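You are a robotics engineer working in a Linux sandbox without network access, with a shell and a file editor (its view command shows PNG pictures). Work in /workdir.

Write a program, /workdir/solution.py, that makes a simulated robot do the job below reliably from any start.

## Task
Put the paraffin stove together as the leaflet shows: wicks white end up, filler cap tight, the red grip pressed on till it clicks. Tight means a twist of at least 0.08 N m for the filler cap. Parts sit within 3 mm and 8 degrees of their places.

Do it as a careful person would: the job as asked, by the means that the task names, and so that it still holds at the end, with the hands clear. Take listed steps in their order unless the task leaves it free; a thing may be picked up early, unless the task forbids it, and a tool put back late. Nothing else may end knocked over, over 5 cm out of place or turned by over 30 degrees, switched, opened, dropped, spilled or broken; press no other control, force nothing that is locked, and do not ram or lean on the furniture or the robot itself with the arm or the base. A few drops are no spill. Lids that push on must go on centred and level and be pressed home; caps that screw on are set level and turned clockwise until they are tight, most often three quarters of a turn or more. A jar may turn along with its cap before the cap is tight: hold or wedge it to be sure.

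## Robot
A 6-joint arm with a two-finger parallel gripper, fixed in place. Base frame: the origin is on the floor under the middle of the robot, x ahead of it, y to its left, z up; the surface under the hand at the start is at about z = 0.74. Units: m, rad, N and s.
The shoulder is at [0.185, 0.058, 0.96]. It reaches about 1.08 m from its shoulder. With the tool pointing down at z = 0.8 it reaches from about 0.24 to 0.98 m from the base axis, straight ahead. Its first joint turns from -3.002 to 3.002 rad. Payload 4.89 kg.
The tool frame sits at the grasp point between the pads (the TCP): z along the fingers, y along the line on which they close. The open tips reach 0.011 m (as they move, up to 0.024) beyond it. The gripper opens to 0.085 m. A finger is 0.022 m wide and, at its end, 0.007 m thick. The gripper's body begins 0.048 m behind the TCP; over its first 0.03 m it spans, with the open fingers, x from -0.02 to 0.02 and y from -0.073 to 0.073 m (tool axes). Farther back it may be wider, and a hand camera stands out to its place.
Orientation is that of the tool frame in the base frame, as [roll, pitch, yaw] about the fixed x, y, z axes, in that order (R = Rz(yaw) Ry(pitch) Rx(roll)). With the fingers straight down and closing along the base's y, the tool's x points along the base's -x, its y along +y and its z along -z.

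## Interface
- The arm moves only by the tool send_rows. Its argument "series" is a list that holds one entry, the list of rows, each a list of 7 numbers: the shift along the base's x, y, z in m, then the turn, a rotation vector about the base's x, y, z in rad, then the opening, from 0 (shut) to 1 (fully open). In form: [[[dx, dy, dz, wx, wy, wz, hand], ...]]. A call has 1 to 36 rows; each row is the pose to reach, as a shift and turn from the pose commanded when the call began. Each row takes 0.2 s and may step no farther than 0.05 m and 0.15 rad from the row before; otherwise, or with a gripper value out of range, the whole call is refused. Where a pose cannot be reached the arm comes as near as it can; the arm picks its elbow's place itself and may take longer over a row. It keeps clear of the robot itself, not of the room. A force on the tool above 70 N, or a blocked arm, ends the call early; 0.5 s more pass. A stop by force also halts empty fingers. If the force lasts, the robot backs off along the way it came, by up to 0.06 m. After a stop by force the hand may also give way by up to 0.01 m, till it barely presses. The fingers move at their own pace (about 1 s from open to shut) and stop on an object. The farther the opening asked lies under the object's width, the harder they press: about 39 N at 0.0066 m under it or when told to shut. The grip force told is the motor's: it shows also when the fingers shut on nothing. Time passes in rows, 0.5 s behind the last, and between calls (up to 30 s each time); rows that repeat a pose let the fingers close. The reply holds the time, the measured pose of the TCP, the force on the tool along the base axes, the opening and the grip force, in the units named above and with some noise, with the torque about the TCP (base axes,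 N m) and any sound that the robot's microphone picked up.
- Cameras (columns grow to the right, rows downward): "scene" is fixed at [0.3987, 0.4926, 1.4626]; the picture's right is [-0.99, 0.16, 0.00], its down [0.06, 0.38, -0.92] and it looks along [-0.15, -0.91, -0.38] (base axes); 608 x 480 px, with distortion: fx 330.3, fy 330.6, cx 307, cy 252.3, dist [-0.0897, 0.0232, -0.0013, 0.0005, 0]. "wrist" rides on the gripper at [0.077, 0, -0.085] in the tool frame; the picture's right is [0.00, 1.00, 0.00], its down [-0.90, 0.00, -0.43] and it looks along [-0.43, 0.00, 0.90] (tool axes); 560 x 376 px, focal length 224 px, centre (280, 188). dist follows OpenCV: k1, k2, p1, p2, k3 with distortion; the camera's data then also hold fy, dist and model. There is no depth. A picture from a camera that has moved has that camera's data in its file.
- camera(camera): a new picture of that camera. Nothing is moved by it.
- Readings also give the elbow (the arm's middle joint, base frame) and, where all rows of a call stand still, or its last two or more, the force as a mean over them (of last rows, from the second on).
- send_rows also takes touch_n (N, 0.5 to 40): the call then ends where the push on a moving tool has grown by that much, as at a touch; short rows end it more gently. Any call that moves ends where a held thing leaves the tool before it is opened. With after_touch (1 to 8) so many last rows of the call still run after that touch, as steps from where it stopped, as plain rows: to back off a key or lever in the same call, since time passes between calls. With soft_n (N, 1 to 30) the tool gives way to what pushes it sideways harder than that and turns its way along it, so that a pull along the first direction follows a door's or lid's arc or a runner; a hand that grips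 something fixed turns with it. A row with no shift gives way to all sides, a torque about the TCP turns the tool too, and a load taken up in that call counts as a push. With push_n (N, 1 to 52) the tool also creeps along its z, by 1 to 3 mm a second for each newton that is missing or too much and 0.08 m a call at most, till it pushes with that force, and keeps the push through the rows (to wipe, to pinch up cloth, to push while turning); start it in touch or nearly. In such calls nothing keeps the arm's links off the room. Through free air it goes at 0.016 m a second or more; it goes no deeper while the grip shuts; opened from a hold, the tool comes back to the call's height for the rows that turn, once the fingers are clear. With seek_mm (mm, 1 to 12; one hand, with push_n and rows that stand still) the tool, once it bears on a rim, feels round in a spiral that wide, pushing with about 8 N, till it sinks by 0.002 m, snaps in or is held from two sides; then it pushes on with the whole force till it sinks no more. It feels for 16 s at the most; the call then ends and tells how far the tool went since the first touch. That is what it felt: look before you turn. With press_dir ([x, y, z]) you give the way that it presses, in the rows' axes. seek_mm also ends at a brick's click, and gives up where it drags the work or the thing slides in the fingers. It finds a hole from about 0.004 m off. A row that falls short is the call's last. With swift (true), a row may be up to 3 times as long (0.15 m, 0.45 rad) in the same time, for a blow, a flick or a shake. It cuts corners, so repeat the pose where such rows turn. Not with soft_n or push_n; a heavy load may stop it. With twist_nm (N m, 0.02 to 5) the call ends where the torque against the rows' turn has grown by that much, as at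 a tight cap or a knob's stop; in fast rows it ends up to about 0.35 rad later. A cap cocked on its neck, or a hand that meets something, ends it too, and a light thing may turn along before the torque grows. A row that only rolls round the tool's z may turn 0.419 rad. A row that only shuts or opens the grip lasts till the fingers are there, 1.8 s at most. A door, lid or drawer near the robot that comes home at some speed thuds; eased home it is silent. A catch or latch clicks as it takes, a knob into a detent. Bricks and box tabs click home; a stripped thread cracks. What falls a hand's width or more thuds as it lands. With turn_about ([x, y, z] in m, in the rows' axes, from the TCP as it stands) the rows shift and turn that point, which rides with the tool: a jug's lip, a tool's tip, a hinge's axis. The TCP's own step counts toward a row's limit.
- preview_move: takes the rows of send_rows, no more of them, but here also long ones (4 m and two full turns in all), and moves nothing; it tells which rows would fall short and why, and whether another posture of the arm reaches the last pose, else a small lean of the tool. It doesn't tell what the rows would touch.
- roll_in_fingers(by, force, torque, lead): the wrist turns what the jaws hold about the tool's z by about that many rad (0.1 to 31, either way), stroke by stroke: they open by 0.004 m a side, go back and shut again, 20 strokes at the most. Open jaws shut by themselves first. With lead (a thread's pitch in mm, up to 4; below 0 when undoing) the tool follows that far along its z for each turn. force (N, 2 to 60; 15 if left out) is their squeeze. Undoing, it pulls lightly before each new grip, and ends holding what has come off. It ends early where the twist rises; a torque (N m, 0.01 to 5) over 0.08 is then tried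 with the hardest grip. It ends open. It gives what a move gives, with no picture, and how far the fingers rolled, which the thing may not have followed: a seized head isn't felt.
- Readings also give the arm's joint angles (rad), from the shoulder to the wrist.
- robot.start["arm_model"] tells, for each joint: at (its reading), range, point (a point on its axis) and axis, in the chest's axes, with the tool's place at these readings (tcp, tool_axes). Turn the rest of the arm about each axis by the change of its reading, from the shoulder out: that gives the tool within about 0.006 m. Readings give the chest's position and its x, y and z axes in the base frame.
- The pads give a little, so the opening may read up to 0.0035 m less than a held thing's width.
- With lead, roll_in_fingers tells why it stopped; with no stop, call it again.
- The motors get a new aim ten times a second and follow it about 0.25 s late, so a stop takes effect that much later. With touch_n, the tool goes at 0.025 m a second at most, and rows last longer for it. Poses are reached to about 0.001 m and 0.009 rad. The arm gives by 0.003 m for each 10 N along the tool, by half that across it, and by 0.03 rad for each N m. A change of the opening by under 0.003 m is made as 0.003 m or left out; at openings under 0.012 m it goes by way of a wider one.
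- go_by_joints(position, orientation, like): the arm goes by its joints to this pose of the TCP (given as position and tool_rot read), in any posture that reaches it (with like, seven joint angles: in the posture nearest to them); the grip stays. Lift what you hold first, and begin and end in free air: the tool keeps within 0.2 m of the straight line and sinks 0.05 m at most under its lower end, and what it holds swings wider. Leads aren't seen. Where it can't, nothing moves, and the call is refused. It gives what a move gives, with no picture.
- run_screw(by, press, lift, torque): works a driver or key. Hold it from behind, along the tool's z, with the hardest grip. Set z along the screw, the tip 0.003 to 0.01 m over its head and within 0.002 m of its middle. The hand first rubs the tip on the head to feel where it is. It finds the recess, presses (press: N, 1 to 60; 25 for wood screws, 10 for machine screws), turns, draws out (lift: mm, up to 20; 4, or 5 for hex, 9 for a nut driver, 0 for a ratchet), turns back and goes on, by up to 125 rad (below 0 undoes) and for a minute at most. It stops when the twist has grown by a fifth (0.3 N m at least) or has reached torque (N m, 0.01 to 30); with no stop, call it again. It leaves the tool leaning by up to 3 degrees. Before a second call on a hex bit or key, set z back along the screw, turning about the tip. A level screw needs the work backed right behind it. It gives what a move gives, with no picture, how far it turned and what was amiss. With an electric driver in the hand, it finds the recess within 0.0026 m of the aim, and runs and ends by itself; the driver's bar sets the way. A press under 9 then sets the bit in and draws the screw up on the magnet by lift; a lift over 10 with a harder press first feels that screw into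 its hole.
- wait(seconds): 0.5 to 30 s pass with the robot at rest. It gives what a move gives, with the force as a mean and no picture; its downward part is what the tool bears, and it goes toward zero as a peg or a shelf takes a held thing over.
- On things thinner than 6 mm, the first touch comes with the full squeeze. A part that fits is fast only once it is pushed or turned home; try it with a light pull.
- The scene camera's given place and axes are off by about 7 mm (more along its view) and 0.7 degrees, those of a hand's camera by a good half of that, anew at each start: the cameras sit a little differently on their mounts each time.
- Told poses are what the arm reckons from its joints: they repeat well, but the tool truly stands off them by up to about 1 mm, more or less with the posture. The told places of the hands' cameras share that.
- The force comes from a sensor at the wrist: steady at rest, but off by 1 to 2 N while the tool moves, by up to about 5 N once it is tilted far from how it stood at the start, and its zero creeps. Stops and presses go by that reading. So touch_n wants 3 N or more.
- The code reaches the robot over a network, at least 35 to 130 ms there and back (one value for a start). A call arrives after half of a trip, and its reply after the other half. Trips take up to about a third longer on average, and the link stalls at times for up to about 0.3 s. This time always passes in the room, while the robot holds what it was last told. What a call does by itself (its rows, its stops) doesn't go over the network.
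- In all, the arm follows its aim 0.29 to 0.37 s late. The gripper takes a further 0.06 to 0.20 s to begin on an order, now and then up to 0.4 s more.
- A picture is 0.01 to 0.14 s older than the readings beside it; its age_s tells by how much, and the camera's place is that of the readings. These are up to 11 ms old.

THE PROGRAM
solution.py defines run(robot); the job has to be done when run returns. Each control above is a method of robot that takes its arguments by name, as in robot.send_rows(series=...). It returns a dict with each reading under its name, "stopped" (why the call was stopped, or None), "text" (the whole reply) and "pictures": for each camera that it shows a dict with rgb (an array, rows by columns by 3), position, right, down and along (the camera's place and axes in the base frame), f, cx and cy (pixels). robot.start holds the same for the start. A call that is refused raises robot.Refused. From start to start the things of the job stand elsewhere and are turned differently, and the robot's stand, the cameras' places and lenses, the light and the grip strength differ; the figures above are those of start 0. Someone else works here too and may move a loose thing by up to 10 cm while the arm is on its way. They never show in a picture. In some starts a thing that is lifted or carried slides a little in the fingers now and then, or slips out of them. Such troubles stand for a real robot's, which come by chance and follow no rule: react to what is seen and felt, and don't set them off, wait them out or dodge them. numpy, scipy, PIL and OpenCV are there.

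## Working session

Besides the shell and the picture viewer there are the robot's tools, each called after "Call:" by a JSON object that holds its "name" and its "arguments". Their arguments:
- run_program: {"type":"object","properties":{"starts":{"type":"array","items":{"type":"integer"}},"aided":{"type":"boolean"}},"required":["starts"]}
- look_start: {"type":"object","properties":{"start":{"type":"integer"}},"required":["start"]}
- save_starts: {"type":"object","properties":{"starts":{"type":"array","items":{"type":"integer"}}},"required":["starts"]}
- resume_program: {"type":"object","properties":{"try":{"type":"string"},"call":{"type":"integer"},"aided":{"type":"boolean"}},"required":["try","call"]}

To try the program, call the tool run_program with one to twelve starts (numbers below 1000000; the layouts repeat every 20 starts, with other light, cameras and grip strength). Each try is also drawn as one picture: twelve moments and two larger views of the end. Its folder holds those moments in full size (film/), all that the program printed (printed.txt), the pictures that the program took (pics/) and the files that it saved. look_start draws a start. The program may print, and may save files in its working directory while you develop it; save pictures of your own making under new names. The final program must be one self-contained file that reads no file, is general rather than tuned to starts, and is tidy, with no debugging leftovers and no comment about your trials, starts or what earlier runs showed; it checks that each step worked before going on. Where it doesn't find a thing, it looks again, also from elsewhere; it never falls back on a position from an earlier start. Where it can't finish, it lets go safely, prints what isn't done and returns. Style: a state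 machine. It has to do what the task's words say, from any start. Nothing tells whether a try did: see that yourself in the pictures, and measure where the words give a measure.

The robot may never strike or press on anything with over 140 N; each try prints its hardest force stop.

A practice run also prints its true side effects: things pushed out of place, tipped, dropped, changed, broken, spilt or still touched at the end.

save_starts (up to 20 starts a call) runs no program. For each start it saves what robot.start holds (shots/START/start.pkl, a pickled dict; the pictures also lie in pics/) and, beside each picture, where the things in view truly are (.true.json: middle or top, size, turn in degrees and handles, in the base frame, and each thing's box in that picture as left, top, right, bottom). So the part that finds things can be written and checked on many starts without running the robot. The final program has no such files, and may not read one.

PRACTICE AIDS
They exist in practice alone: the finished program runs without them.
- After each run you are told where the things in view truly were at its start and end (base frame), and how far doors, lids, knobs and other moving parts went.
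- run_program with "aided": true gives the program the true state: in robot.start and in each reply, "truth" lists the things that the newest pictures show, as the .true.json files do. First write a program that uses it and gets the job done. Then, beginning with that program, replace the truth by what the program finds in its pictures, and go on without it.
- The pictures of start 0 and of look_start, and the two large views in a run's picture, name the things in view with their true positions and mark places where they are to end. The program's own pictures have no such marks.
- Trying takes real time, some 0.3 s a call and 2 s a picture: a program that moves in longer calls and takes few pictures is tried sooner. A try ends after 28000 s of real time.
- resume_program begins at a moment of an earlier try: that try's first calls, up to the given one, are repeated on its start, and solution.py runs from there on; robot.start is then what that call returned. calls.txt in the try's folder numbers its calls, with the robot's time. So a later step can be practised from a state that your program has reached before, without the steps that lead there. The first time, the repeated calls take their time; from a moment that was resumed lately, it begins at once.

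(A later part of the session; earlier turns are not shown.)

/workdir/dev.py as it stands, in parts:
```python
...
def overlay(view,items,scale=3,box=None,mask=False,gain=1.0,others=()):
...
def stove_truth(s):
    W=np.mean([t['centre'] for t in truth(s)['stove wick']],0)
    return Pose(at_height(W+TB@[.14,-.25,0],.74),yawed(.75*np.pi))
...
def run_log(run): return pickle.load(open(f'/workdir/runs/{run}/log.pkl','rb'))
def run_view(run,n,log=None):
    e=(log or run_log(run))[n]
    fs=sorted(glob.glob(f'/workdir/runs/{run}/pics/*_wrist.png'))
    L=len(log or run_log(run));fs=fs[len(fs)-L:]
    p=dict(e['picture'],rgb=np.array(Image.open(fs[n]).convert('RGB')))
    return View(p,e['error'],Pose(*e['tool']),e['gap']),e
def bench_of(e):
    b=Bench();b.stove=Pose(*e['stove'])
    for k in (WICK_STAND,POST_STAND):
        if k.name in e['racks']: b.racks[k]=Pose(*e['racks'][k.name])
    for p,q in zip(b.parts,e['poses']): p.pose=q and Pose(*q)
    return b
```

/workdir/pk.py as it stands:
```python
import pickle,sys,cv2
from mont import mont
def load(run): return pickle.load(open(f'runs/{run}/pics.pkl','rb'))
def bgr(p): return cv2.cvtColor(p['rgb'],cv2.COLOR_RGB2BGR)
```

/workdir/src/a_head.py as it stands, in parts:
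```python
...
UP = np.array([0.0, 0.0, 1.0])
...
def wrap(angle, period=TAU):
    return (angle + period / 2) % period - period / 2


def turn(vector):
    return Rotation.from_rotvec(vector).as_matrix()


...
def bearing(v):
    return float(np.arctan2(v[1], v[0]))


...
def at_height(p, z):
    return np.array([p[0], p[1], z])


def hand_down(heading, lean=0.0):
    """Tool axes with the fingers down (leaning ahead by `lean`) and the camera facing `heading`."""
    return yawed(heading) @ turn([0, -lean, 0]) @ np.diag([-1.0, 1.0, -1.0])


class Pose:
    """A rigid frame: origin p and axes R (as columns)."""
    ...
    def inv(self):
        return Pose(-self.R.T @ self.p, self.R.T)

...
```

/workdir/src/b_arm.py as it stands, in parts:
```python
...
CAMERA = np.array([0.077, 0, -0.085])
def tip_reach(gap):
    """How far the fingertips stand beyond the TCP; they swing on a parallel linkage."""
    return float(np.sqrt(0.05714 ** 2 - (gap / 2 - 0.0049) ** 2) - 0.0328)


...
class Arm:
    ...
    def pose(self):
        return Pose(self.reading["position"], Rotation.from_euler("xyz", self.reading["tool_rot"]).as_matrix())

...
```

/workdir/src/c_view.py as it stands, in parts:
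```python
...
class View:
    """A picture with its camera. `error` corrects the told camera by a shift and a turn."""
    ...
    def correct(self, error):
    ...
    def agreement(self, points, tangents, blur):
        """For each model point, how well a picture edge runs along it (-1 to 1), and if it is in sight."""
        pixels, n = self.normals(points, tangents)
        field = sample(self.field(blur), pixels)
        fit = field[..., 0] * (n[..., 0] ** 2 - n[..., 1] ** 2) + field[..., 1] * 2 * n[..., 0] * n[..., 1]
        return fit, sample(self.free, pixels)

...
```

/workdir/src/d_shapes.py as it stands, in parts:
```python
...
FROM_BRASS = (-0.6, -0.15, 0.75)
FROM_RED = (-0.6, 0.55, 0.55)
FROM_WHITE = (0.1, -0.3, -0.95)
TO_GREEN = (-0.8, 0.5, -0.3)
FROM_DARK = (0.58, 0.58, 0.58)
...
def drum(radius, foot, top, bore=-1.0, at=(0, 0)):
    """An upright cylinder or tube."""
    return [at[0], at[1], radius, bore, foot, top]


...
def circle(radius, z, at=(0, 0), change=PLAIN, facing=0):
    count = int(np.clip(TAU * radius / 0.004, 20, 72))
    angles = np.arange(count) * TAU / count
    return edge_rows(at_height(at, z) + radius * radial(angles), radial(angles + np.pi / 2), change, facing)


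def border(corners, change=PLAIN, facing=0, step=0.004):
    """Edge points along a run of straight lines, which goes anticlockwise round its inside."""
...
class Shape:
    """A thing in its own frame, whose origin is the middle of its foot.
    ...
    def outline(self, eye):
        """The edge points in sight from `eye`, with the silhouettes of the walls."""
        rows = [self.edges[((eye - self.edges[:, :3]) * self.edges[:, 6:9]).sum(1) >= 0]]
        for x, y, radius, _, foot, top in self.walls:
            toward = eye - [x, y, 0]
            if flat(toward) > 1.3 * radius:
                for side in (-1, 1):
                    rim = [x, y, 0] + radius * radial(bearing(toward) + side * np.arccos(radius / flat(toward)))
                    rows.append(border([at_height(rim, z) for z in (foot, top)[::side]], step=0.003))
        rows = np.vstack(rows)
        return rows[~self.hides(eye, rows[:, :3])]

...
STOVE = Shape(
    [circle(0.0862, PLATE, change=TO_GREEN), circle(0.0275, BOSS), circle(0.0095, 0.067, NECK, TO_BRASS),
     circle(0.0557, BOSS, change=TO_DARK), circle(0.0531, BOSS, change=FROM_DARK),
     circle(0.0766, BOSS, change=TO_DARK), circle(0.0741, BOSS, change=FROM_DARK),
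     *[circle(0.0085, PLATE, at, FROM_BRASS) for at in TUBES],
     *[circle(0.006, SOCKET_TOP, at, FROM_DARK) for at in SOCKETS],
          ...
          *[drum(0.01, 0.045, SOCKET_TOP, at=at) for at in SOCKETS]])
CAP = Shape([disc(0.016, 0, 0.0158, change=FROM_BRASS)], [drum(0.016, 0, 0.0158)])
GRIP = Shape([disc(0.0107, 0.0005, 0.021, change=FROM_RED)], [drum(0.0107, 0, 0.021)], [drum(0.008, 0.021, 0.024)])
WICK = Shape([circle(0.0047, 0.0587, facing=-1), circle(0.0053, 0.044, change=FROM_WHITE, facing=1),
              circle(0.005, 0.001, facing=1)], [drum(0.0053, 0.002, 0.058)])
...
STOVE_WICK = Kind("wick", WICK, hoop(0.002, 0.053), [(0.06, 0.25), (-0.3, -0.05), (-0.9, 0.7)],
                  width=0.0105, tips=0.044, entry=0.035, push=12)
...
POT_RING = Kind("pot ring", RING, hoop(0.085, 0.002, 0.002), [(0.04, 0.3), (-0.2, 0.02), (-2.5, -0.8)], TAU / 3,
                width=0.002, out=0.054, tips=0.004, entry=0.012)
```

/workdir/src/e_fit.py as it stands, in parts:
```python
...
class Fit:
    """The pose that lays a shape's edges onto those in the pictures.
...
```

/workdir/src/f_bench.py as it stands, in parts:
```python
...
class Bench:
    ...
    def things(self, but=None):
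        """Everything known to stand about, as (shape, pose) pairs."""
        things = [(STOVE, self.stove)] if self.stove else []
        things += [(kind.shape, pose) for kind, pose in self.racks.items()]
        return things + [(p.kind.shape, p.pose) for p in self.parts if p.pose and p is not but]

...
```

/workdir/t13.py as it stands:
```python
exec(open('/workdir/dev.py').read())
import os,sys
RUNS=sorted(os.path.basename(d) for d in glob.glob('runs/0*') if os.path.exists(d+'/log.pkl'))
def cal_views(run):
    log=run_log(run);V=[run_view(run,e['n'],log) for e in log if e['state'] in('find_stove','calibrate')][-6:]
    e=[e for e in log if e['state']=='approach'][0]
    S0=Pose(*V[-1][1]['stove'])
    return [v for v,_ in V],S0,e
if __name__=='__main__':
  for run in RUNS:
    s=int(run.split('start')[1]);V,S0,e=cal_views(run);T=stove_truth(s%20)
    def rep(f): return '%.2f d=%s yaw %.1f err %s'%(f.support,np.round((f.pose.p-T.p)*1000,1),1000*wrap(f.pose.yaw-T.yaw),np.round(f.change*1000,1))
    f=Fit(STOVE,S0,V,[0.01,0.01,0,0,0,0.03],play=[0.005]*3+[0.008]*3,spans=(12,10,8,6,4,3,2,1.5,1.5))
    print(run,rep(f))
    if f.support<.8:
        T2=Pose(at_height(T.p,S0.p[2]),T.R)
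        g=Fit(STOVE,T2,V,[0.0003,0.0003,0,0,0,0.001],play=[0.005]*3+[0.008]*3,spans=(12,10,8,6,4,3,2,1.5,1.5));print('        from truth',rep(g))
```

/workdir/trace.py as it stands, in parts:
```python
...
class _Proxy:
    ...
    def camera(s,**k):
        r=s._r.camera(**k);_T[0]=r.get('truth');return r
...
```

View /workdir/v/a.png

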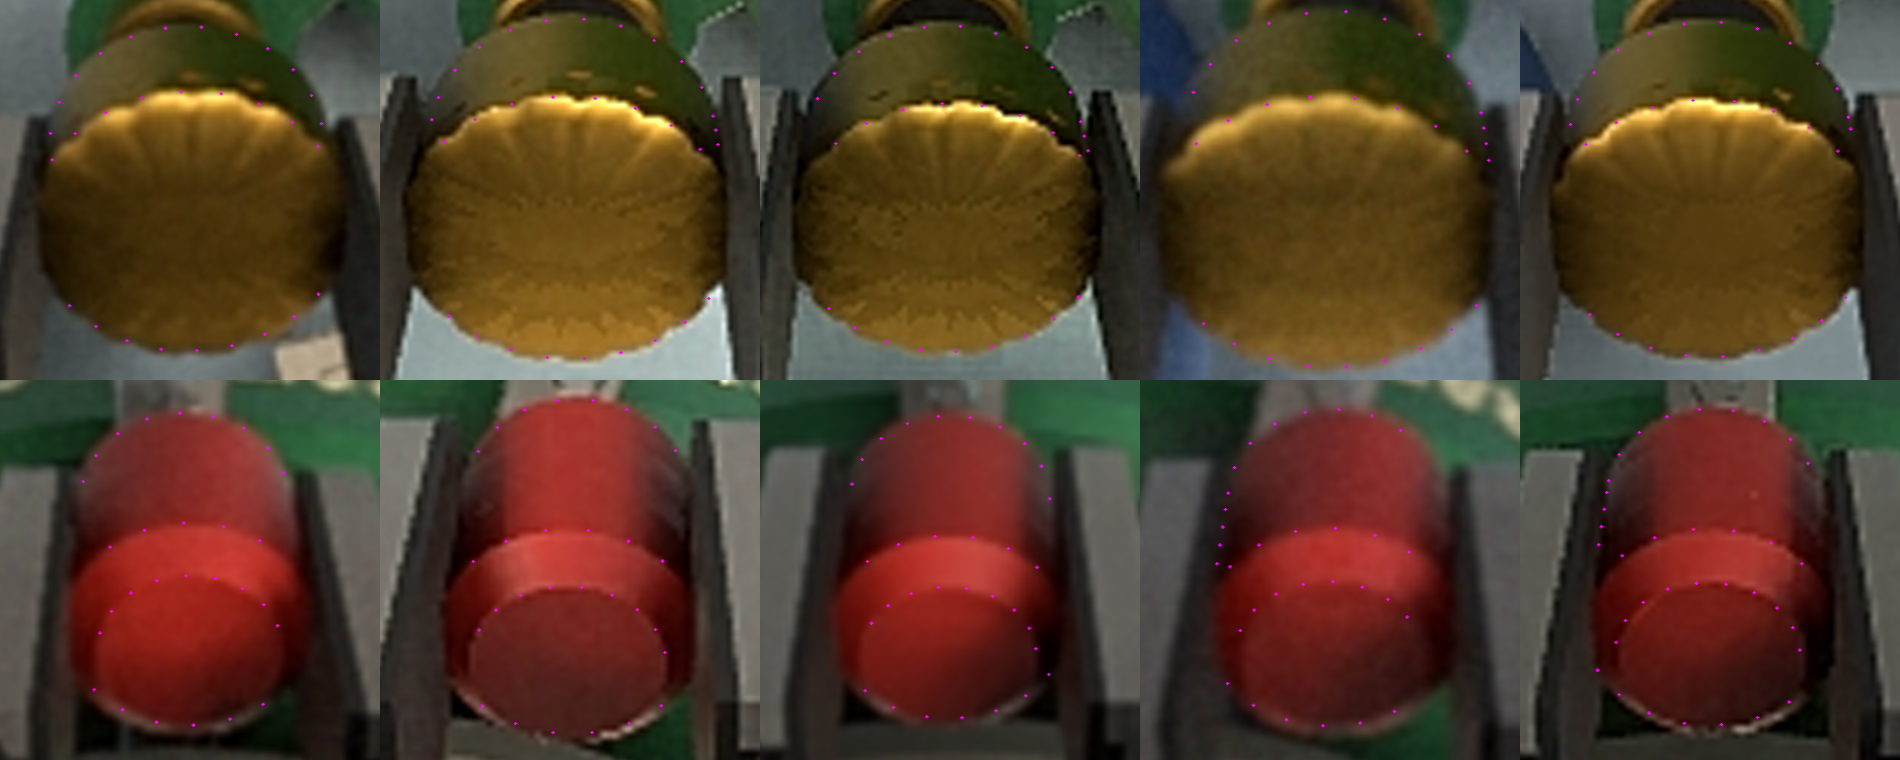

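```bash
cd /workdir && python3 - <<'E'
s=open('src/d_shapes.py').read()
a=s.index('CAP = Shape(');b=s.index('WICK = Shape(')
s=s[:a]+'''CAP = Shape([circle(0.0163, 0, change=FROM_BRASS, facing=1), circle(0.0166, 0.0159, change=FROM_BRASS, facing=-1),
             circle(0.0166, 0.0159, change=FROM_GLINT, facing=1)], [drum(0.0163, 0, 0.014)], [drum(0.015, 0, 0.016)])
GRIP = Shape([circle(0.0106, 0, change=FROM_RED, facing=1), circle(0.0109, 0.0205, change=FROM_RED, facing=-1),
              circle(0.0109, 0.0205, facing=1), circle(0.008, 0.024, facing=1)],
             [drum(0.0106, 0, 0.0205)], [drum(0.008, 0.0205, 0.024)])
'''+s[b:]
s=s.replace("TO_GREEN =","FROM_GLINT = (-0.75, -0.6, -0.25)\nTO_GREEN =")
open('src/d_shapes.py','w').write(s)
E
cat > t16.py <<'E'
exec(open('/workdir/t13.py').read().split("if __name__")[0])
for run in RUNS:
    log=run_log(run);out={}
    s=int(run.split('start')[1]);T=stove_truth(s%20)
    for e in log:
        if e['state']=='approach': h0=None
        if e['state']=='aim' and e['part'] in (0,1,2,3,4,5,6,7,8,9,11,14,15,16):
            if h0 is not None: continue
            v,_=run_view(run,e['n'],log);b=bench_of(e);k=b.parts[e['part']].kind
            tool=Pose(*e['tool']);h0=Pose(*e['hold'])
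            g=Fit(k.shape,tool@h0,[v],[.002,.002,.0002,.008,.02,.008],(),tool@Pose([0,0,.015]))
            if g.support>.55: out.setdefault(k.name,[]).append((g.state*g.scale)[:2]*1000)
    S=Pose(*log[-1]['stove']);d=(S.p-T.p)@hand_down(S.yaw+np.pi)*1000
    print(run,'d(tool x,y) %.1f %.1f |'%tuple(d[:2]),'  '.join('%s %.1f %.1f'%(k[-4:],*np.median(x,0)) for k,x in out.items()))
E
python3 t16.py
```

```text
008_start1 d(tool x,y) -2.0 -0.3 |  cap 0.7 0.6  grip -0.5 -0.2  wick -1.1 -0.5  ader -0.1 -0.4  post 0.4 0.5
009_start20 d(tool x,y) 2.0 0.4 |  cap 0.1 -0.7  grip 0.4 -0.1  wick 0.3 -0.2  ader 1.3 0.0
009_start22 d(tool x,y) -0.9 1.4 |  cap -0.9 1.4  grip -0.8 1.4  wick 1.3 1.0
009_start23 d(tool x,y) 1.9 -0.1 |  cap 0.8 -0.5  grip -0.2 0.2  wick 0.5 -0.5  ader 0.6 -0.3  post -0.7 -0.4
009_start24 d(tool x,y) 1.0 0.7 |  cap -0.2 1.1  grip -1.2 1.1  wick 0.5 0.8  ader -0.7 0.8  post 0.5 0.6
009_start25 d(tool x,y) 1.2 1.4 |  cap -0.1 1.2  grip -0.5 1.4  wick 1.8 0.9
009_start26 d(tool x,y) 0.8 -0.5 |  cap -0.1 -0.6
010_start27 d(tool x,y) 1.1 -0.6 |  cap 0.0 -0.6  grip -0.5 -0.3  wick 0.4 -0.6  ader -0.3 -0.1  post -0.1 -0.5
010_start28 d(tool x,y) 0.6 0.5 |  cap -0.5 0.8  grip -0.2 0.9  wick 0.8 0.8  ader 0.0 0.9  post 0.4 0.5
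010_start29 d(tool x,y) -0.6 -1.8 |  cap 0.9 -1.6  grip 0.6 -1.1  wick -1.4 -1.4  ader 0.3 -1.7
010_start30 d(tool x,y) -0.0 1.9 |  cap 0.5 1.5  grip 0.1 1.7  wick 1.3 2.0  ader -1.0 2.2  post 0.9 2.7
010_start31 d(tool x,y) 2.3 -0.7 |  cap 0.3 -0.2  grip 0.4 0.6  wick 0.3 -0.2  ader 0.5 0.6  post -0.4 -0.3
010_start32 d(tool x,y) 1.2 0.2 |  cap 0.5 -0.5  grip -0.5 0.3  wick 0.6 0.1  ader 0.3 0.5  post -0.4 0.4
010_start33 d(tool x,y) 2.1 -5.1 |  cap 0.4 -4.6
010_start34 d(tool x,y) -0.1 1.2 |  cap -0.4 1.7  grip -0.8 1.3  wick 1.1 1.4  ader -0.1 1.9  post 0.6 0.2
010_start35 d(tool x,y) -0.1 -1.5 |  cap 1.1 -1.0  grip 0.6 -1.2  wick -1.0 -1.0  ader 1.2 -0.9  post -0.8 -0.8
010_start36 d(tool x,y) -0.1 2.2 |  cap -0.3 2.1  grip -1.0 2.0  wick 1.2 2.3  ader -1.5 2.2  post 0.5 1.3
010_start37 d(tool x,y) 0.7 0.1 |  cap 0.8 0.3  grip -0.1 0.4  wick 0.7 0.3  ader 1.6 0.7  post 0.1 0.4
010_start38 d(tool x,y) -1.2 0.7 |  cap 0.5 1.2  grip -0.1 1.3  wick 0.4 1.4  ader -0.3 1.4  post -0.2 1.2
```

```bash
cd /workdir && cat > t17.py <<'E'
exec(open('/workdir/t13.py').read().split("if __name__")[0])
for run in ('010_start36','010_start30','010_start29','010_start32'):
    s=int(run.split('start')[1]);V,S0,e=cal_views(run);T=stove_truth(s%20)
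    print(run,{k:v for k,v in V[0].picture.items() if k in('f','fy','cx','cy','dist','model')},[v.picture['age_s'] for v in V])
    for v in V:
        v.correct(e['error']);S=Pose(*e['stove'])
        f=Fit(STOVE,S,[v],[.003,.003,0,0,0,.02]);g=Fit(STOVE,S,[v],[.003,.003,.003,.02,.02,.02])
        m=v.tool.inv()@v.told
        print('  head %.2f'%wrap(bearing(v.tool.R[:,1])-np.pi/2-S.yaw-np.pi),'%.2f'%f.support,f.count,np.round((f.state*f.scale)[[0,1,5]]*1000,1),'6dof %.2f'%g.support,np.round((g.state*g.scale)[:6]*1000,1),'mount',np.round(m.p*1000,1),np.round(Rotation.from_matrix(m.R).as_rotvec(),3))
E
python3 t17.py
```

```text
010_start36 {'f': 224.2, 'cx': 280.0, 'cy': 188.0} [0.025, 0.037, 0.02, 0.031, 0.034, 0.034]
  head 0.15 0.97 538 [-0.1 -0.1  0.7] 6dof 0.97 [ 0.5 -0.6  0.1 -4.9 -5.9  0.7] mount [ 76.5   2.  -84.5] [-0.35  -0.348  1.542]
  head -1.90 0.89 628 [ 0.  -0.1 -0.2] 6dof 0.89 [ 0.2 -0.3 -0.2 -1.3 -2.8  0.5] mount [ 78.7  -0.8 -84.8] [-0.348 -0.347  1.542]
  head 1.90 0.84 588 [0.1 0.1 0.5] 6dof 0.84 [ 0.3 -0.1 -0.1 -2.5 -2.6 -0.5] mount [ 74.8  -0.5 -84.7] [-0.348 -0.35   1.541]
  head 0.00 0.97 594 [-0.1  0.  -0.9] 6dof 0.96 [-0.2  0.1 -0.2  1.2  1.1 -0.8] mount [ 76.9   1.8 -84.8] [-0.35  -0.347  1.542]
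  head -0.01 0.83 674 [-0.1 -0.1 -1.1] 6dof 0.84 [ 0.  -0.9 -0.4 -4.7 -4.2  0.8] mount [ 76.7   1.6 -84.6] [-0.351 -0.347  1.542]
  head -0.01 0.89 631 [0.1 0.2 1.5] 6dof 0.89 [ 0.  -0.1  0.2 -3.1 -1.8 -0.8] mount [ 76.9   1.7 -84.7] [-0.35  -0.348  1.541]
010_start30 {'f': 224.2, 'cx': 280.0, 'cy': 188.0} [0.015, 0.042, 0.038, 0.029, 0.029, 0.03]
  head 0.14 0.85 627 [-0.3 -0.1  0.3] 6dof 0.86 [-0.5 -0.5  0.2 -5.4  2.9 -0.4] mount [ 76.6   1.9 -84.8] [-0.349 -0.35   1.543]
  head -1.90 0.89 630 [ 0.1  0.1 -1.2] 6dof 0.90 [ 0.4  0.4 -0.   3.7 -3.1 -1.2] mount [ 78.5  -0.3 -84.7] [-0.348 -0.349  1.544]
  head 1.89 0.83 584 [-0.1  0.1 -0.6] 6dof 0.81 [-0.4  0.1  0.2  0.7  3.1  0.4] mount [ 74.9  -0.6 -84.6] [-0.349 -0.348  1.544]
  head -0.01 0.96 601 [ 0.  -0.1  1.1] 6dof 0.95 [-0.  -0.2  0.  -1.7  0.7  0.9] mount [ 76.7   1.9 -84.8] [-0.348 -0.348  1.543]
  head -0.01 0.61 686 [ 0.1  0.1 -1.9] 6dof 0.62 [ 0.8 -0.2  0.3 -7.1 -7.5  4.3] mount [ 76.8   1.5 -84.6] [-0.349 -0.347  1.543]
  head -0.01 0.66 671 [ 0.1  0.1 -1.5] 6dof 0.65 [-1.6 -1.1  1.9 -3.6 -4.  -6.6] mount [ 76.8   2.1 -84.9] [-0.349 -0.348  1.543]
010_start29 {'f': 224.2, 'cx': 280.0, 'cy': 188.0} [0.049, 0.037, 0.026, 0.02, 0.041, 0.027]
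  head -0.04 0.87 673 [-0.2  0.   1.2] 6dof 0.88 [-0.6 -0.   0.6 -2.3  2.   0.1] mount [ 76.3  -1.7 -84.5] [-0.351 -0.35   1.541]
  head -1.91 0.85 632 [-0.  0. -0.] 6dof 0.88 [ 0.2  0.2 -0.2  1.7 -2.6  0.3] mount [ 75.5   0.9 -84.8] [-0.35  -0.346  1.542]
  head 1.90 0.84 599 [-0.  -0.  -0.2] 6dof 0.84 [ 0.1 -0.4  0.  -4.  -1.4 -1.1] mount [ 78.4  -0.1 -84.8] [-0.347 -0.35   1.541]
  head -0.01 0.94 612 [0.1 0.  0.2] 6dof 0.94 [ 0.   0.1 -0.1  1.3  0.8  0.2] mount [ 76.2  -1.5 -84.7] [-0.35  -0.35   1.542]
  head -0.01 0.67 674 [-0.1 -0.2 -1.2] 6dof 0.66 [ 0.1 -0.7 -0.  -5.6 -1.3  2. ] mount [ 76.4  -1.9 -84.8] [-0.351 -0.35   1.541]
  head -0.01 0.65 623 [0.4 0.2 0.3] 6dof 0.64 [-0.6 -0.9  1.6 -4.3 -5.9 -4.7] mount [ 76.5  -1.6 -84.6] [-0.351 -0.349  1.542]
010_start32 {'f': 224.2, 'cx': 280.0, 'cy': 188.0} [0.025, 0.024, 0.026, 0.048, 0.036, 0.022]
  head 0.15 0.97 640 [-0.2 -0.2  0.4] 6dof 0.97 [-0.3 -0.5  0.4 -4.9  0.3 -0.9] mount [ 77.9   0.4 -85. ] [-0.348 -0.349  1.541]
  head -1.90 0.90 621 [ 0.   0.  -1.2] 6dof 0.91 [ 0.2 -0.2 -0.1 -3.  -3.   0.1] mount [ 76.9  -1.3 -85. ] [-0.35  -0.351  1.542]
  head 1.90 0.85 593 [-0.   0.   0.3] 6dof 0.85 [ 0.  -0.2 -0.1 -2.5 -0.1  0.1] mount [ 76.1   1.  -85. ] [-0.349 -0.348  1.543]
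  head 0.01 0.98 613 [ 0.1 -0.   0.3] 6dof 0.98 [ 0.1 -0.  -0.1 -0.2  0.5  0.1] mount [ 78.    0.5 -84.8] [-0.348 -0.35   1.541]
  head -0.00 0.91 691 [-0.1 -0.1 -1.7] 6dof 0.90 [-0.1 -0.8 -0.5 -2.7 -3.   0.1] mount [ 78.3   0.1 -84.9] [-0.347 -0.349  1.542]
  head -0.00 0.88 638 [0.  0.2 2.2] 6dof 0.89 [ 0.  -0.3  0.4 -3.2 -3.5 -0.5] mount [ 77.8   0.4 -85. ] [-0.347 -0.349  1.542]
```

```bash
cd /workdir && grep -n "camera" runs/010_start36/calls.txt | head -3; python3 - <<'E'
s=open('dev.py').read()
s=s.replace("    return View(p,e['error'],Pose(*e['tool']),e['gap']),e","    if run<'011': p['position']=Pose(*e['tool'])(CAMERA)\n    return View(p,fixed(run)[0] if run<'011' and FIX else e['error'],Pose(*e['tool']),e['gap']),e")
s+='''
FIX=False
def fixed(run): return pickle.load(open('/workdir/fix.pkl','rb'))[run]
'''
open('dev.py','w').write(s)
E
cat > t18.py <<'E'
exec(open('/workdir/t13.py').read().split("if __name__")[0])
out={}
for run in RUNS:
    s=int(run.split('start')[1]);V,S0,e=cal_views(run);T=stove_truth(s%20);t=time.time()
    best=None;tried=[]
    for guess in 0.007*np.vstack([np.zeros(6),np.eye(6)[:3],-np.eye(6)[:3]]):
        for v in V: v.correct(guess)
        S=Pose(S0.p+at_height(V[0].told.R@guess[:3],0),S0.R)
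        f=Fit(STOVE,S,V,[0.01,0.01,0,0,0,0.03],play=[0.006]*3+[0.008]*3,spans=(12,10,8,6,4,3,2,1.5,1.5))
        tried.append('%.2f'%f.support)
        if best is None or f.support>best[0].support: best=f,guess+f.change
    f,err=best;out[run]=(err,(f.pose.p,f.pose.R))
    print(run,' '.join(tried),'d',np.round((f.pose.p-T.p)*1000,1),np.round(err*1000,1),'%.0fs'%(time.time()-t),flush=True)
pickle.dump(out,open('fix.pkl','wb'))
E
python3 t18.py
```

```text
1:1 0.1 s camera
3:3 3.4 s camera
5:5 8.6 s camera
008_start1 0.86 0.61 0.85 0.86 0.86 0.63 0.85 d [-0.1 -0.3 -0.1] [-3.4  5.3 -0.1  8.9  3.8 -2.3] 2s
009_start20 0.85 0.62 0.85 0.86 0.62 0.61 0.62 d [0.1 1.2 0.5] [ -1.4   2.5   5.  -14.9  -0.1   7.2] 2s
009_start22 0.88 0.87 0.86 0.88 0.87 0.88 0.87 d [ 0.3 -0.3 -0.3] [ 2.8 -3.6 -1.  -9.  -4.  -0.8] 2s
009_start23 0.89 0.89 0.89 0.90 0.60 0.64 0.89 d [ 0.2  0.3 -0.3] [ 4.5  1.1  7.   2.3 -0.2 -4.1] 2s
009_start24 0.87 0.87 0.67 0.87 0.68 0.88 0.87 d [-0.1 -0.1 -0.7] [ 0.9 -2.5 -4.2  1.1  5.9  2.8] 2s
009_start25 0.88 0.88 0.87 0.88 0.63 0.63 0.65 d [ 0.3 -0.  -0. ] [  3.    3.5  -1.7 -11.4   7.8  -4.4] 2s
009_start26 0.88 0.60 0.65 0.88 0.89 0.89 0.87 d [ 0.4  0.5 -0.2] [-3.7 -3.5  1.2  4.1 -5.2 -3.3] 2s
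010_start27 0.83 0.82 0.81 0.83 0.60 0.83 0.82 d [-0.4 -0.5 -0.9] [ 1.7 -2.9 -5.1 -3.1  1.7 12.6] 2s
010_start28 0.91 0.91 0.90 0.91 0.67 0.66 0.90 d [-0.  -0.5  0.4] [ 4.2  1.4  1.6 -4.   1.3  5.3] 2s
010_start29 0.78 0.79 0.77 0.79 0.57 0.59 0.78 d [-0.2 -0.3 -0.8] [ 4.3 -3.4 11.5 -1.8  0.9 -7.1] 2s
010_start30 0.79 0.79 0.78 0.79 0.52 0.79 0.79 d [ 0.   0.1 -0.4] [ 2.7  1.4  1.   1.7  9.8 -5.5] 2s
010_start31 0.84 0.82 0.82 0.84 0.83 0.84 0.83 d [-0.7  0.4 -0.1] [-0.  -0.7 -1.8  7.8 -0.4  2.8] 2s
010_start32 0.90 0.90 0.89 0.91 0.90 0.90 0.89 d [-0.2 -0.2  0.4] [ 2.  -2.4  4.2 -0.4 -0.1  2.3] 2s
010_start33 0.89 0.90 0.67 0.89 0.65 0.65 0.66 d [ 0.1 -0.2  0.2] [ 7.1  2.5 -1.9 -4.6  6.   8.3] 2s
010_start34 0.91 0.90 0.90 0.91 0.91 0.90 0.90 d [ 0.  -0.2 -0.1] [ 1.9  1.   1.1 -4.6 -7.8 -2.3] 2s
010_start35 0.90 0.89 0.89 0.90 0.70 0.90 0.89 d [-0.2  0.1 -0.8] [ 1.3 -2.7  1.5  0.5  1.  -5.3] 2s
010_start36 0.87 0.86 0.86 0.88 0.87 0.63 0.87 d [ 0.3  0.  -0.4] [ 1.5 -0.4 11.6 -0.2 -0.8 -2. ] 2s
010_start37 0.74 0.51 0.52 0.75 0.74 0.75 0.74 d [ 0.1 -0.7  0.1] [-0.2 -3.1 -8.3 -3.5 -6.6  0.3] 2s
010_start38 0.90 0.90 0.88 0.90 0.67 0.90 0.89 d [-0.3 -0.4 -0.6] [ 3.9 -0.1 -1.5  2.1  4.8  0.1] 2s
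```

```bash
cd /workdir && cat > t19.py <<'E'
exec(open('/workdir/t13.py').read().split("if __name__")[0])
FIX=True
import collections
def held_fit(kind,pose,view,others):
    pinch=view.tool@Pose([0,0,tip_reach(kind.width)-0.009])
    still=Fit(kind.shape,pose,[view],[0.001,0.0007,0.0003,0.008,0.02,0.008],others,pinch)
    edges=kind.shape.outline(pose.inv()(view.camera.p))
    far=np.linalg.norm(pose(edges[:,:3])-pinch.p,axis=1).max()
    trials=[]
    for swing in np.arange(-12,13)*min(0.003/far,0.05):
        for slide in np.arange(0,0.026,0.0015):
            tried=pinch@Pose([0,0,0],turn([0,swing,0]))@pinch.inv()@Pose(pose.p-UP*slide,pose.R)
            fit,seen=view.agreement(tried(edges[:,:3]),edges[:,3:6]@tried.R.T,1)
            trials.append(((fit*seen).sum()/(seen.sum()+0.2*len(edges))-0.1*abs(swing),slide,swing,tried))
    trials.sort(key=lambda t:-t[0])
    picks=[]
    for t in trials:
        if all(abs(t[1]-p[1])+abs(t[2]-p[2])*far>0.005 for p in picks): picks.append(t)
        if len(picks)==4: break
    fits=[Fit(kind.shape,t[3],[view],[0.0003,0.0007,0.0015,0.008,0.02,0.008],others,pinch,spans=(3,2,1.5)) for t in picks]
    return still,max(fits,key=lambda f:f.support)
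stats=collections.defaultdict(list)
for run in RUNS:
    log=run_log(run)
    for e in log:
        if e['state']=='approach':
            # redo the pick with the fixed camera
            v,_=run_view(run,e['n'],log);b=bench_of(e);part=b.parts[e['part']];k=part.kind;first=True
            S=Pose(*fixed(run)[1]);d=S.p-b.stove.p
            f=Fit(k.shape,Pose(part.pose.p+d,part.pose.R),[v],[.001,.001,0,0,0,0] if part.stand else [.003,.003,0,0,0,.03*bool(k.period)],b.things(part))
            g=Fit(k.shape,part.pose,[View(v.picture|{'position':log[e['n']]['picture']['position']},e['error'],v.tool,v.gap)],[.001,.001,0,0,0,0] if part.stand else [.003,.003,0,0,0,.03*bool(k.period)],b.things(part))
            dp=f.pose.p-g.pose.p
        if e['state']=='aim' and first:
            first=False
            v,_=run_view(run,e['n'],log);b=bench_of(e);part=b.parts[e['part']];k=part.kind
            tool=v.tool;h=Pose(*e['hold']);h.p[0]+=(dp@ptool.R)[0]
            still,slid=held_fit(k,tool@h,v,b.things(part))
            mid=lambda p:p([0,0,k.shape.height/2])
            T=e.get('truth');tr=None
            if T and k is not POT_RING:
                T=T['things'] if isinstance(T,dict) else T
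                T=[t for t in T if k.name.split()[-1] in t['name']]
                if T: tr=np.array(min(T,key=lambda t:np.linalg.norm(t['centre']-mid(still.pose)))['centre'])
            dz=(mid(slid.pose)-mid(still.pose))@tool.R*1000
            stats[k.name].append((still.support,slid.support,*(((tr-mid(still.pose))@tool.R*1000) if tr is not None else [np.nan]*3)))
            if (slid.support>still.support+.05 and abs(dz[2])>1.5) or (tr is not None and np.linalg.norm(tr-mid(still.pose))>.0028):
                print(run,e['n'],k.name,'%.2f %.2f'%(still.support,slid.support),'slid-still',np.round(dz,1),'true-still',None if tr is None else np.round((tr-mid(still.pose))@tool.R*1000,1),flush=True)
        if e['state']=='approach': ptool=Pose(*e['tool'])
for k,x in stats.items():
    x=np.array(x);print(k,len(x),'still',np.round(np.percentile(x[:,0],[0,10,50]),2),'err med',np.round(np.nanmedian(x[:,2:],0),1),'mad',np.round(1.5*np.nanmedian(abs(x[:,2:]-np.nanmedian(x[:,2:],0)),0),1))
E
time python3 t19.py 2>&1 | grep -v Warn
```

```text
009_start25 22 wick 0.65 0.81 slid-still [-2.6 -0.6 12.1] true-still None
010_start27 48 heat shield 0.58 0.66 slid-still [-0.3  0.1  1.4] true-still [ 2.4  1.4 -1.6]
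010_start27 52 post 0.74 0.82 slid-still [-3.4 -0.3 -1.5] true-still [ 0.1  0.8 -1.5]
010_start29 28 wick 0.69 0.82 slid-still [-7.3  0.5 22. ] true-still [ 0.1 -0.2 -2. ]
010_start29 44 large sleeve 0.48 0.60 slid-still [ 0.2 -1.6  4.2] true-still [-0.7 -1.8  2.4]
010_start29 52 post 0.60 0.80 slid-still [-5.7 -0.3 15.3] true-still [ 3.9  0.8 15.7]
010_start34 50 heat shield 0.74 0.88 slid-still [-0.1  0.3  2.6] true-still [-0.   0.4  1.6]
010_start35 22 wick 0.55 0.78 slid-still [-7.5 -0.3 26. ] true-still [-0.6  0.4 -1.5]
010_start37 53 post 0.67 0.76 slid-still [-12.1  -0.4  14.9] true-still [-0.7  0.1  0.2]
  x=np.array(x);print(k,len(x),'still',np.round(np.percentile(x[:,0],[0,10,50]),2),'err med',np.round(np.nanmedian(x[:,2:],0),1),'mad',np.round(1.5*np.nanmedian(abs(x[:,2:]-np.nanmedian(x[:,2:],0)),0),1))
filler cap 19 still [0.72 0.75 0.83] err med [-0.2 -0.6 -0.5] mad [0.7 0.3 0.3]
red grip 17 still [0.79 0.81 0.9 ] err med [ 0.2 -0.8 -0.3] mad [0. 0. 0.]
wick 125 still [0.55 0.66 0.84] err med [ 0.1  0.2 -1. ] mad [0.6 0.5 0.6]
small sleeve 15 still [0.73 0.77 0.86] err med [-0.1  0.3 -0.3] mad [0.5 0.5 0.5]
flame spreader 15 still [0.69 0.7  0.79] err med [-0.2  0.1 -0.9] mad [0.5 0.4 0.8]
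large sleeve 14 still [0.48 0.7  0.8 ] err med [ 0.1 -0.1  0.2] mad [0.6 0.7 0.6]
heat shield 14 still [0.58 0.62 0.77] err med [ 0.5  0.3 -0.3] mad [0.6 0.4 0.8]
post 37 still [0.6  0.78 0.9 ] err med [-0.5  0.  -0. ] mad [0.5 0.8 0.6]
pot ring 10 still [0.63 0.69 0.78] err med [nan nan nan] mad [nan nan nan]
real	0m57.145s
user	0m54.354s
sys	0m0.436s
```

```bash
cd /workdir && python3 - <<'E'
s=open('src/d_shapes.py').read()
s=s.replace("rows.append(border([at_height(rim, z) for z in (foot, top)[::side]], step=0.003))","rows.append(border([at_height(rim, z) for z in (foot, top)[::side]],\n                                       step=max(0.003, (top - foot) / 9.5)))")
open('src/d_shapes.py','w').write(s)
s=open('t19.py').read()
s=s.replace("for swing in np.arange(-12,13)*min(0.003/far,0.05):","for swing in (np.arange(-12,13)*min(0.003/far,0.05) if kind.period else [-.02,0,.02]):")
s=s.replace("np.arange(0,0.026,0.0015)","np.arange(0,min(kind.shape.height-kind.tips-.002,.024),0.0015)")
s=s.replace("slid.support>still.support+.05","slid.support>still.support+.02")
open('t19.py','w').write(s)
E
time python3 t19.py 2>&1 | grep -v -e Warn -e x=np
```

```text
009_start20 25 wick 0.62 0.73 slid-still [-0.8 -0.2  9.6] true-still None
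009_start20 28 wick 0.54 0.74 slid-still [-1.1 -0.6 11.6] true-still None
009_start20 34 wick 0.75 0.79 slid-still [-1.5  0.   6.7] true-still None
009_start24 62 post 0.69 0.86 slid-still [-0.8 -0.1  3.2] true-still None
010_start27 48 heat shield 0.53 0.64 slid-still [-0.5 -0.9  1.9] true-still [ 2.2  0.3 -1. ]
010_start28 25 wick 0.69 0.81 slid-still [-0.8  0.1  3.9] true-still [-1.2 -0.2 -0.3]
010_start29 44 large sleeve 0.44 0.63 slid-still [-0.5 -0.4  4.2] true-still [-1.4 -0.6  2.4]
010_start29 52 post 0.43 0.78 slid-still [-0.8  0.8 17.1] true-still [-0.4  1.3 15.7]
010_start34 50 heat shield 0.63 0.84 slid-still [-0.3  0.4  2.9] true-still [-0.2  0.4  1.9]
010_start37 61 post 0.61 0.69 slid-still [ 0.6  0.1 -1.5] true-still [-0.3  0.6  0.3]
filler cap 19 still [0.72 0.75 0.83] err med [-0.2 -0.6 -0.5] mad [0.7 0.3 0.3]
red grip 17 still [0.79 0.81 0.9 ] err med [ 0.2 -0.8 -0.3] mad [0. 0. 0.]
wick 125 still [0.54 0.69 0.83] err med [ 0.   0.2 -1. ] mad [0.6 0.5 0.6]
small sleeve 15 still [0.72 0.77 0.84] err med [ 0.   0.3 -0.3] mad [0.5 0.6 0.6]
flame spreader 15 still [0.69 0.7  0.79] err med [-0.2  0.1 -0.9] mad [0.5 0.4 0.8]
large sleeve 14 still [0.44 0.6  0.79] err med [ 0.1 -0.3  0.1] mad [0.6 0.4 0.6]
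heat shield 14 still [0.53 0.61 0.74] err med [ 0.5  0.3 -0.4] mad [0.6 0.3 1. ]
post 37 still [0.43 0.74 0.87] err med [-0.5 -0.  -0. ] mad [0.5 0.7 0.5]
pot ring 10 still [0.63 0.69 0.78] err med [nan nan nan] mad [nan nan nan]
real	0m37.891s
user	0m35.957s
sys	0m0.313s
```

```bash
cd /workdir && python3 - <<'E' 2>&1 | grep -v Warn
exec(open('/workdir/t19.py').read().split("stats=")[0])
ims=[]
for run,n in (('009_start20',25),('009_start20',28),('009_start20',34),('010_start28',25),('010_start27',48),('010_start29',44)):
    v,e=run_view(run,n);b=bench_of(e);part=b.parts[e['part']];k=part.kind
    st,sl=held_fit(k,v.tool@Pose(*e['hold']),v,b.things(part))
    if k is STOVE_WICK: ims.append(np.hstack([overlay(v,[(k.shape,f.pose)],scale=6,box=500,gain=1.6)[:,125:375] for f in (st,sl)]))
    else: ims.append(np.hstack([overlay(v,[(k.shape,f.pose)],scale=3,gain=1.2)[450:1100,340:1340] for f in (st,sl)]))
cv2.imwrite('v/a.png',np.vstack([np.hstack(ims[:4]),ims[4],ims[5]]))
E
```

```text
(no output)
```

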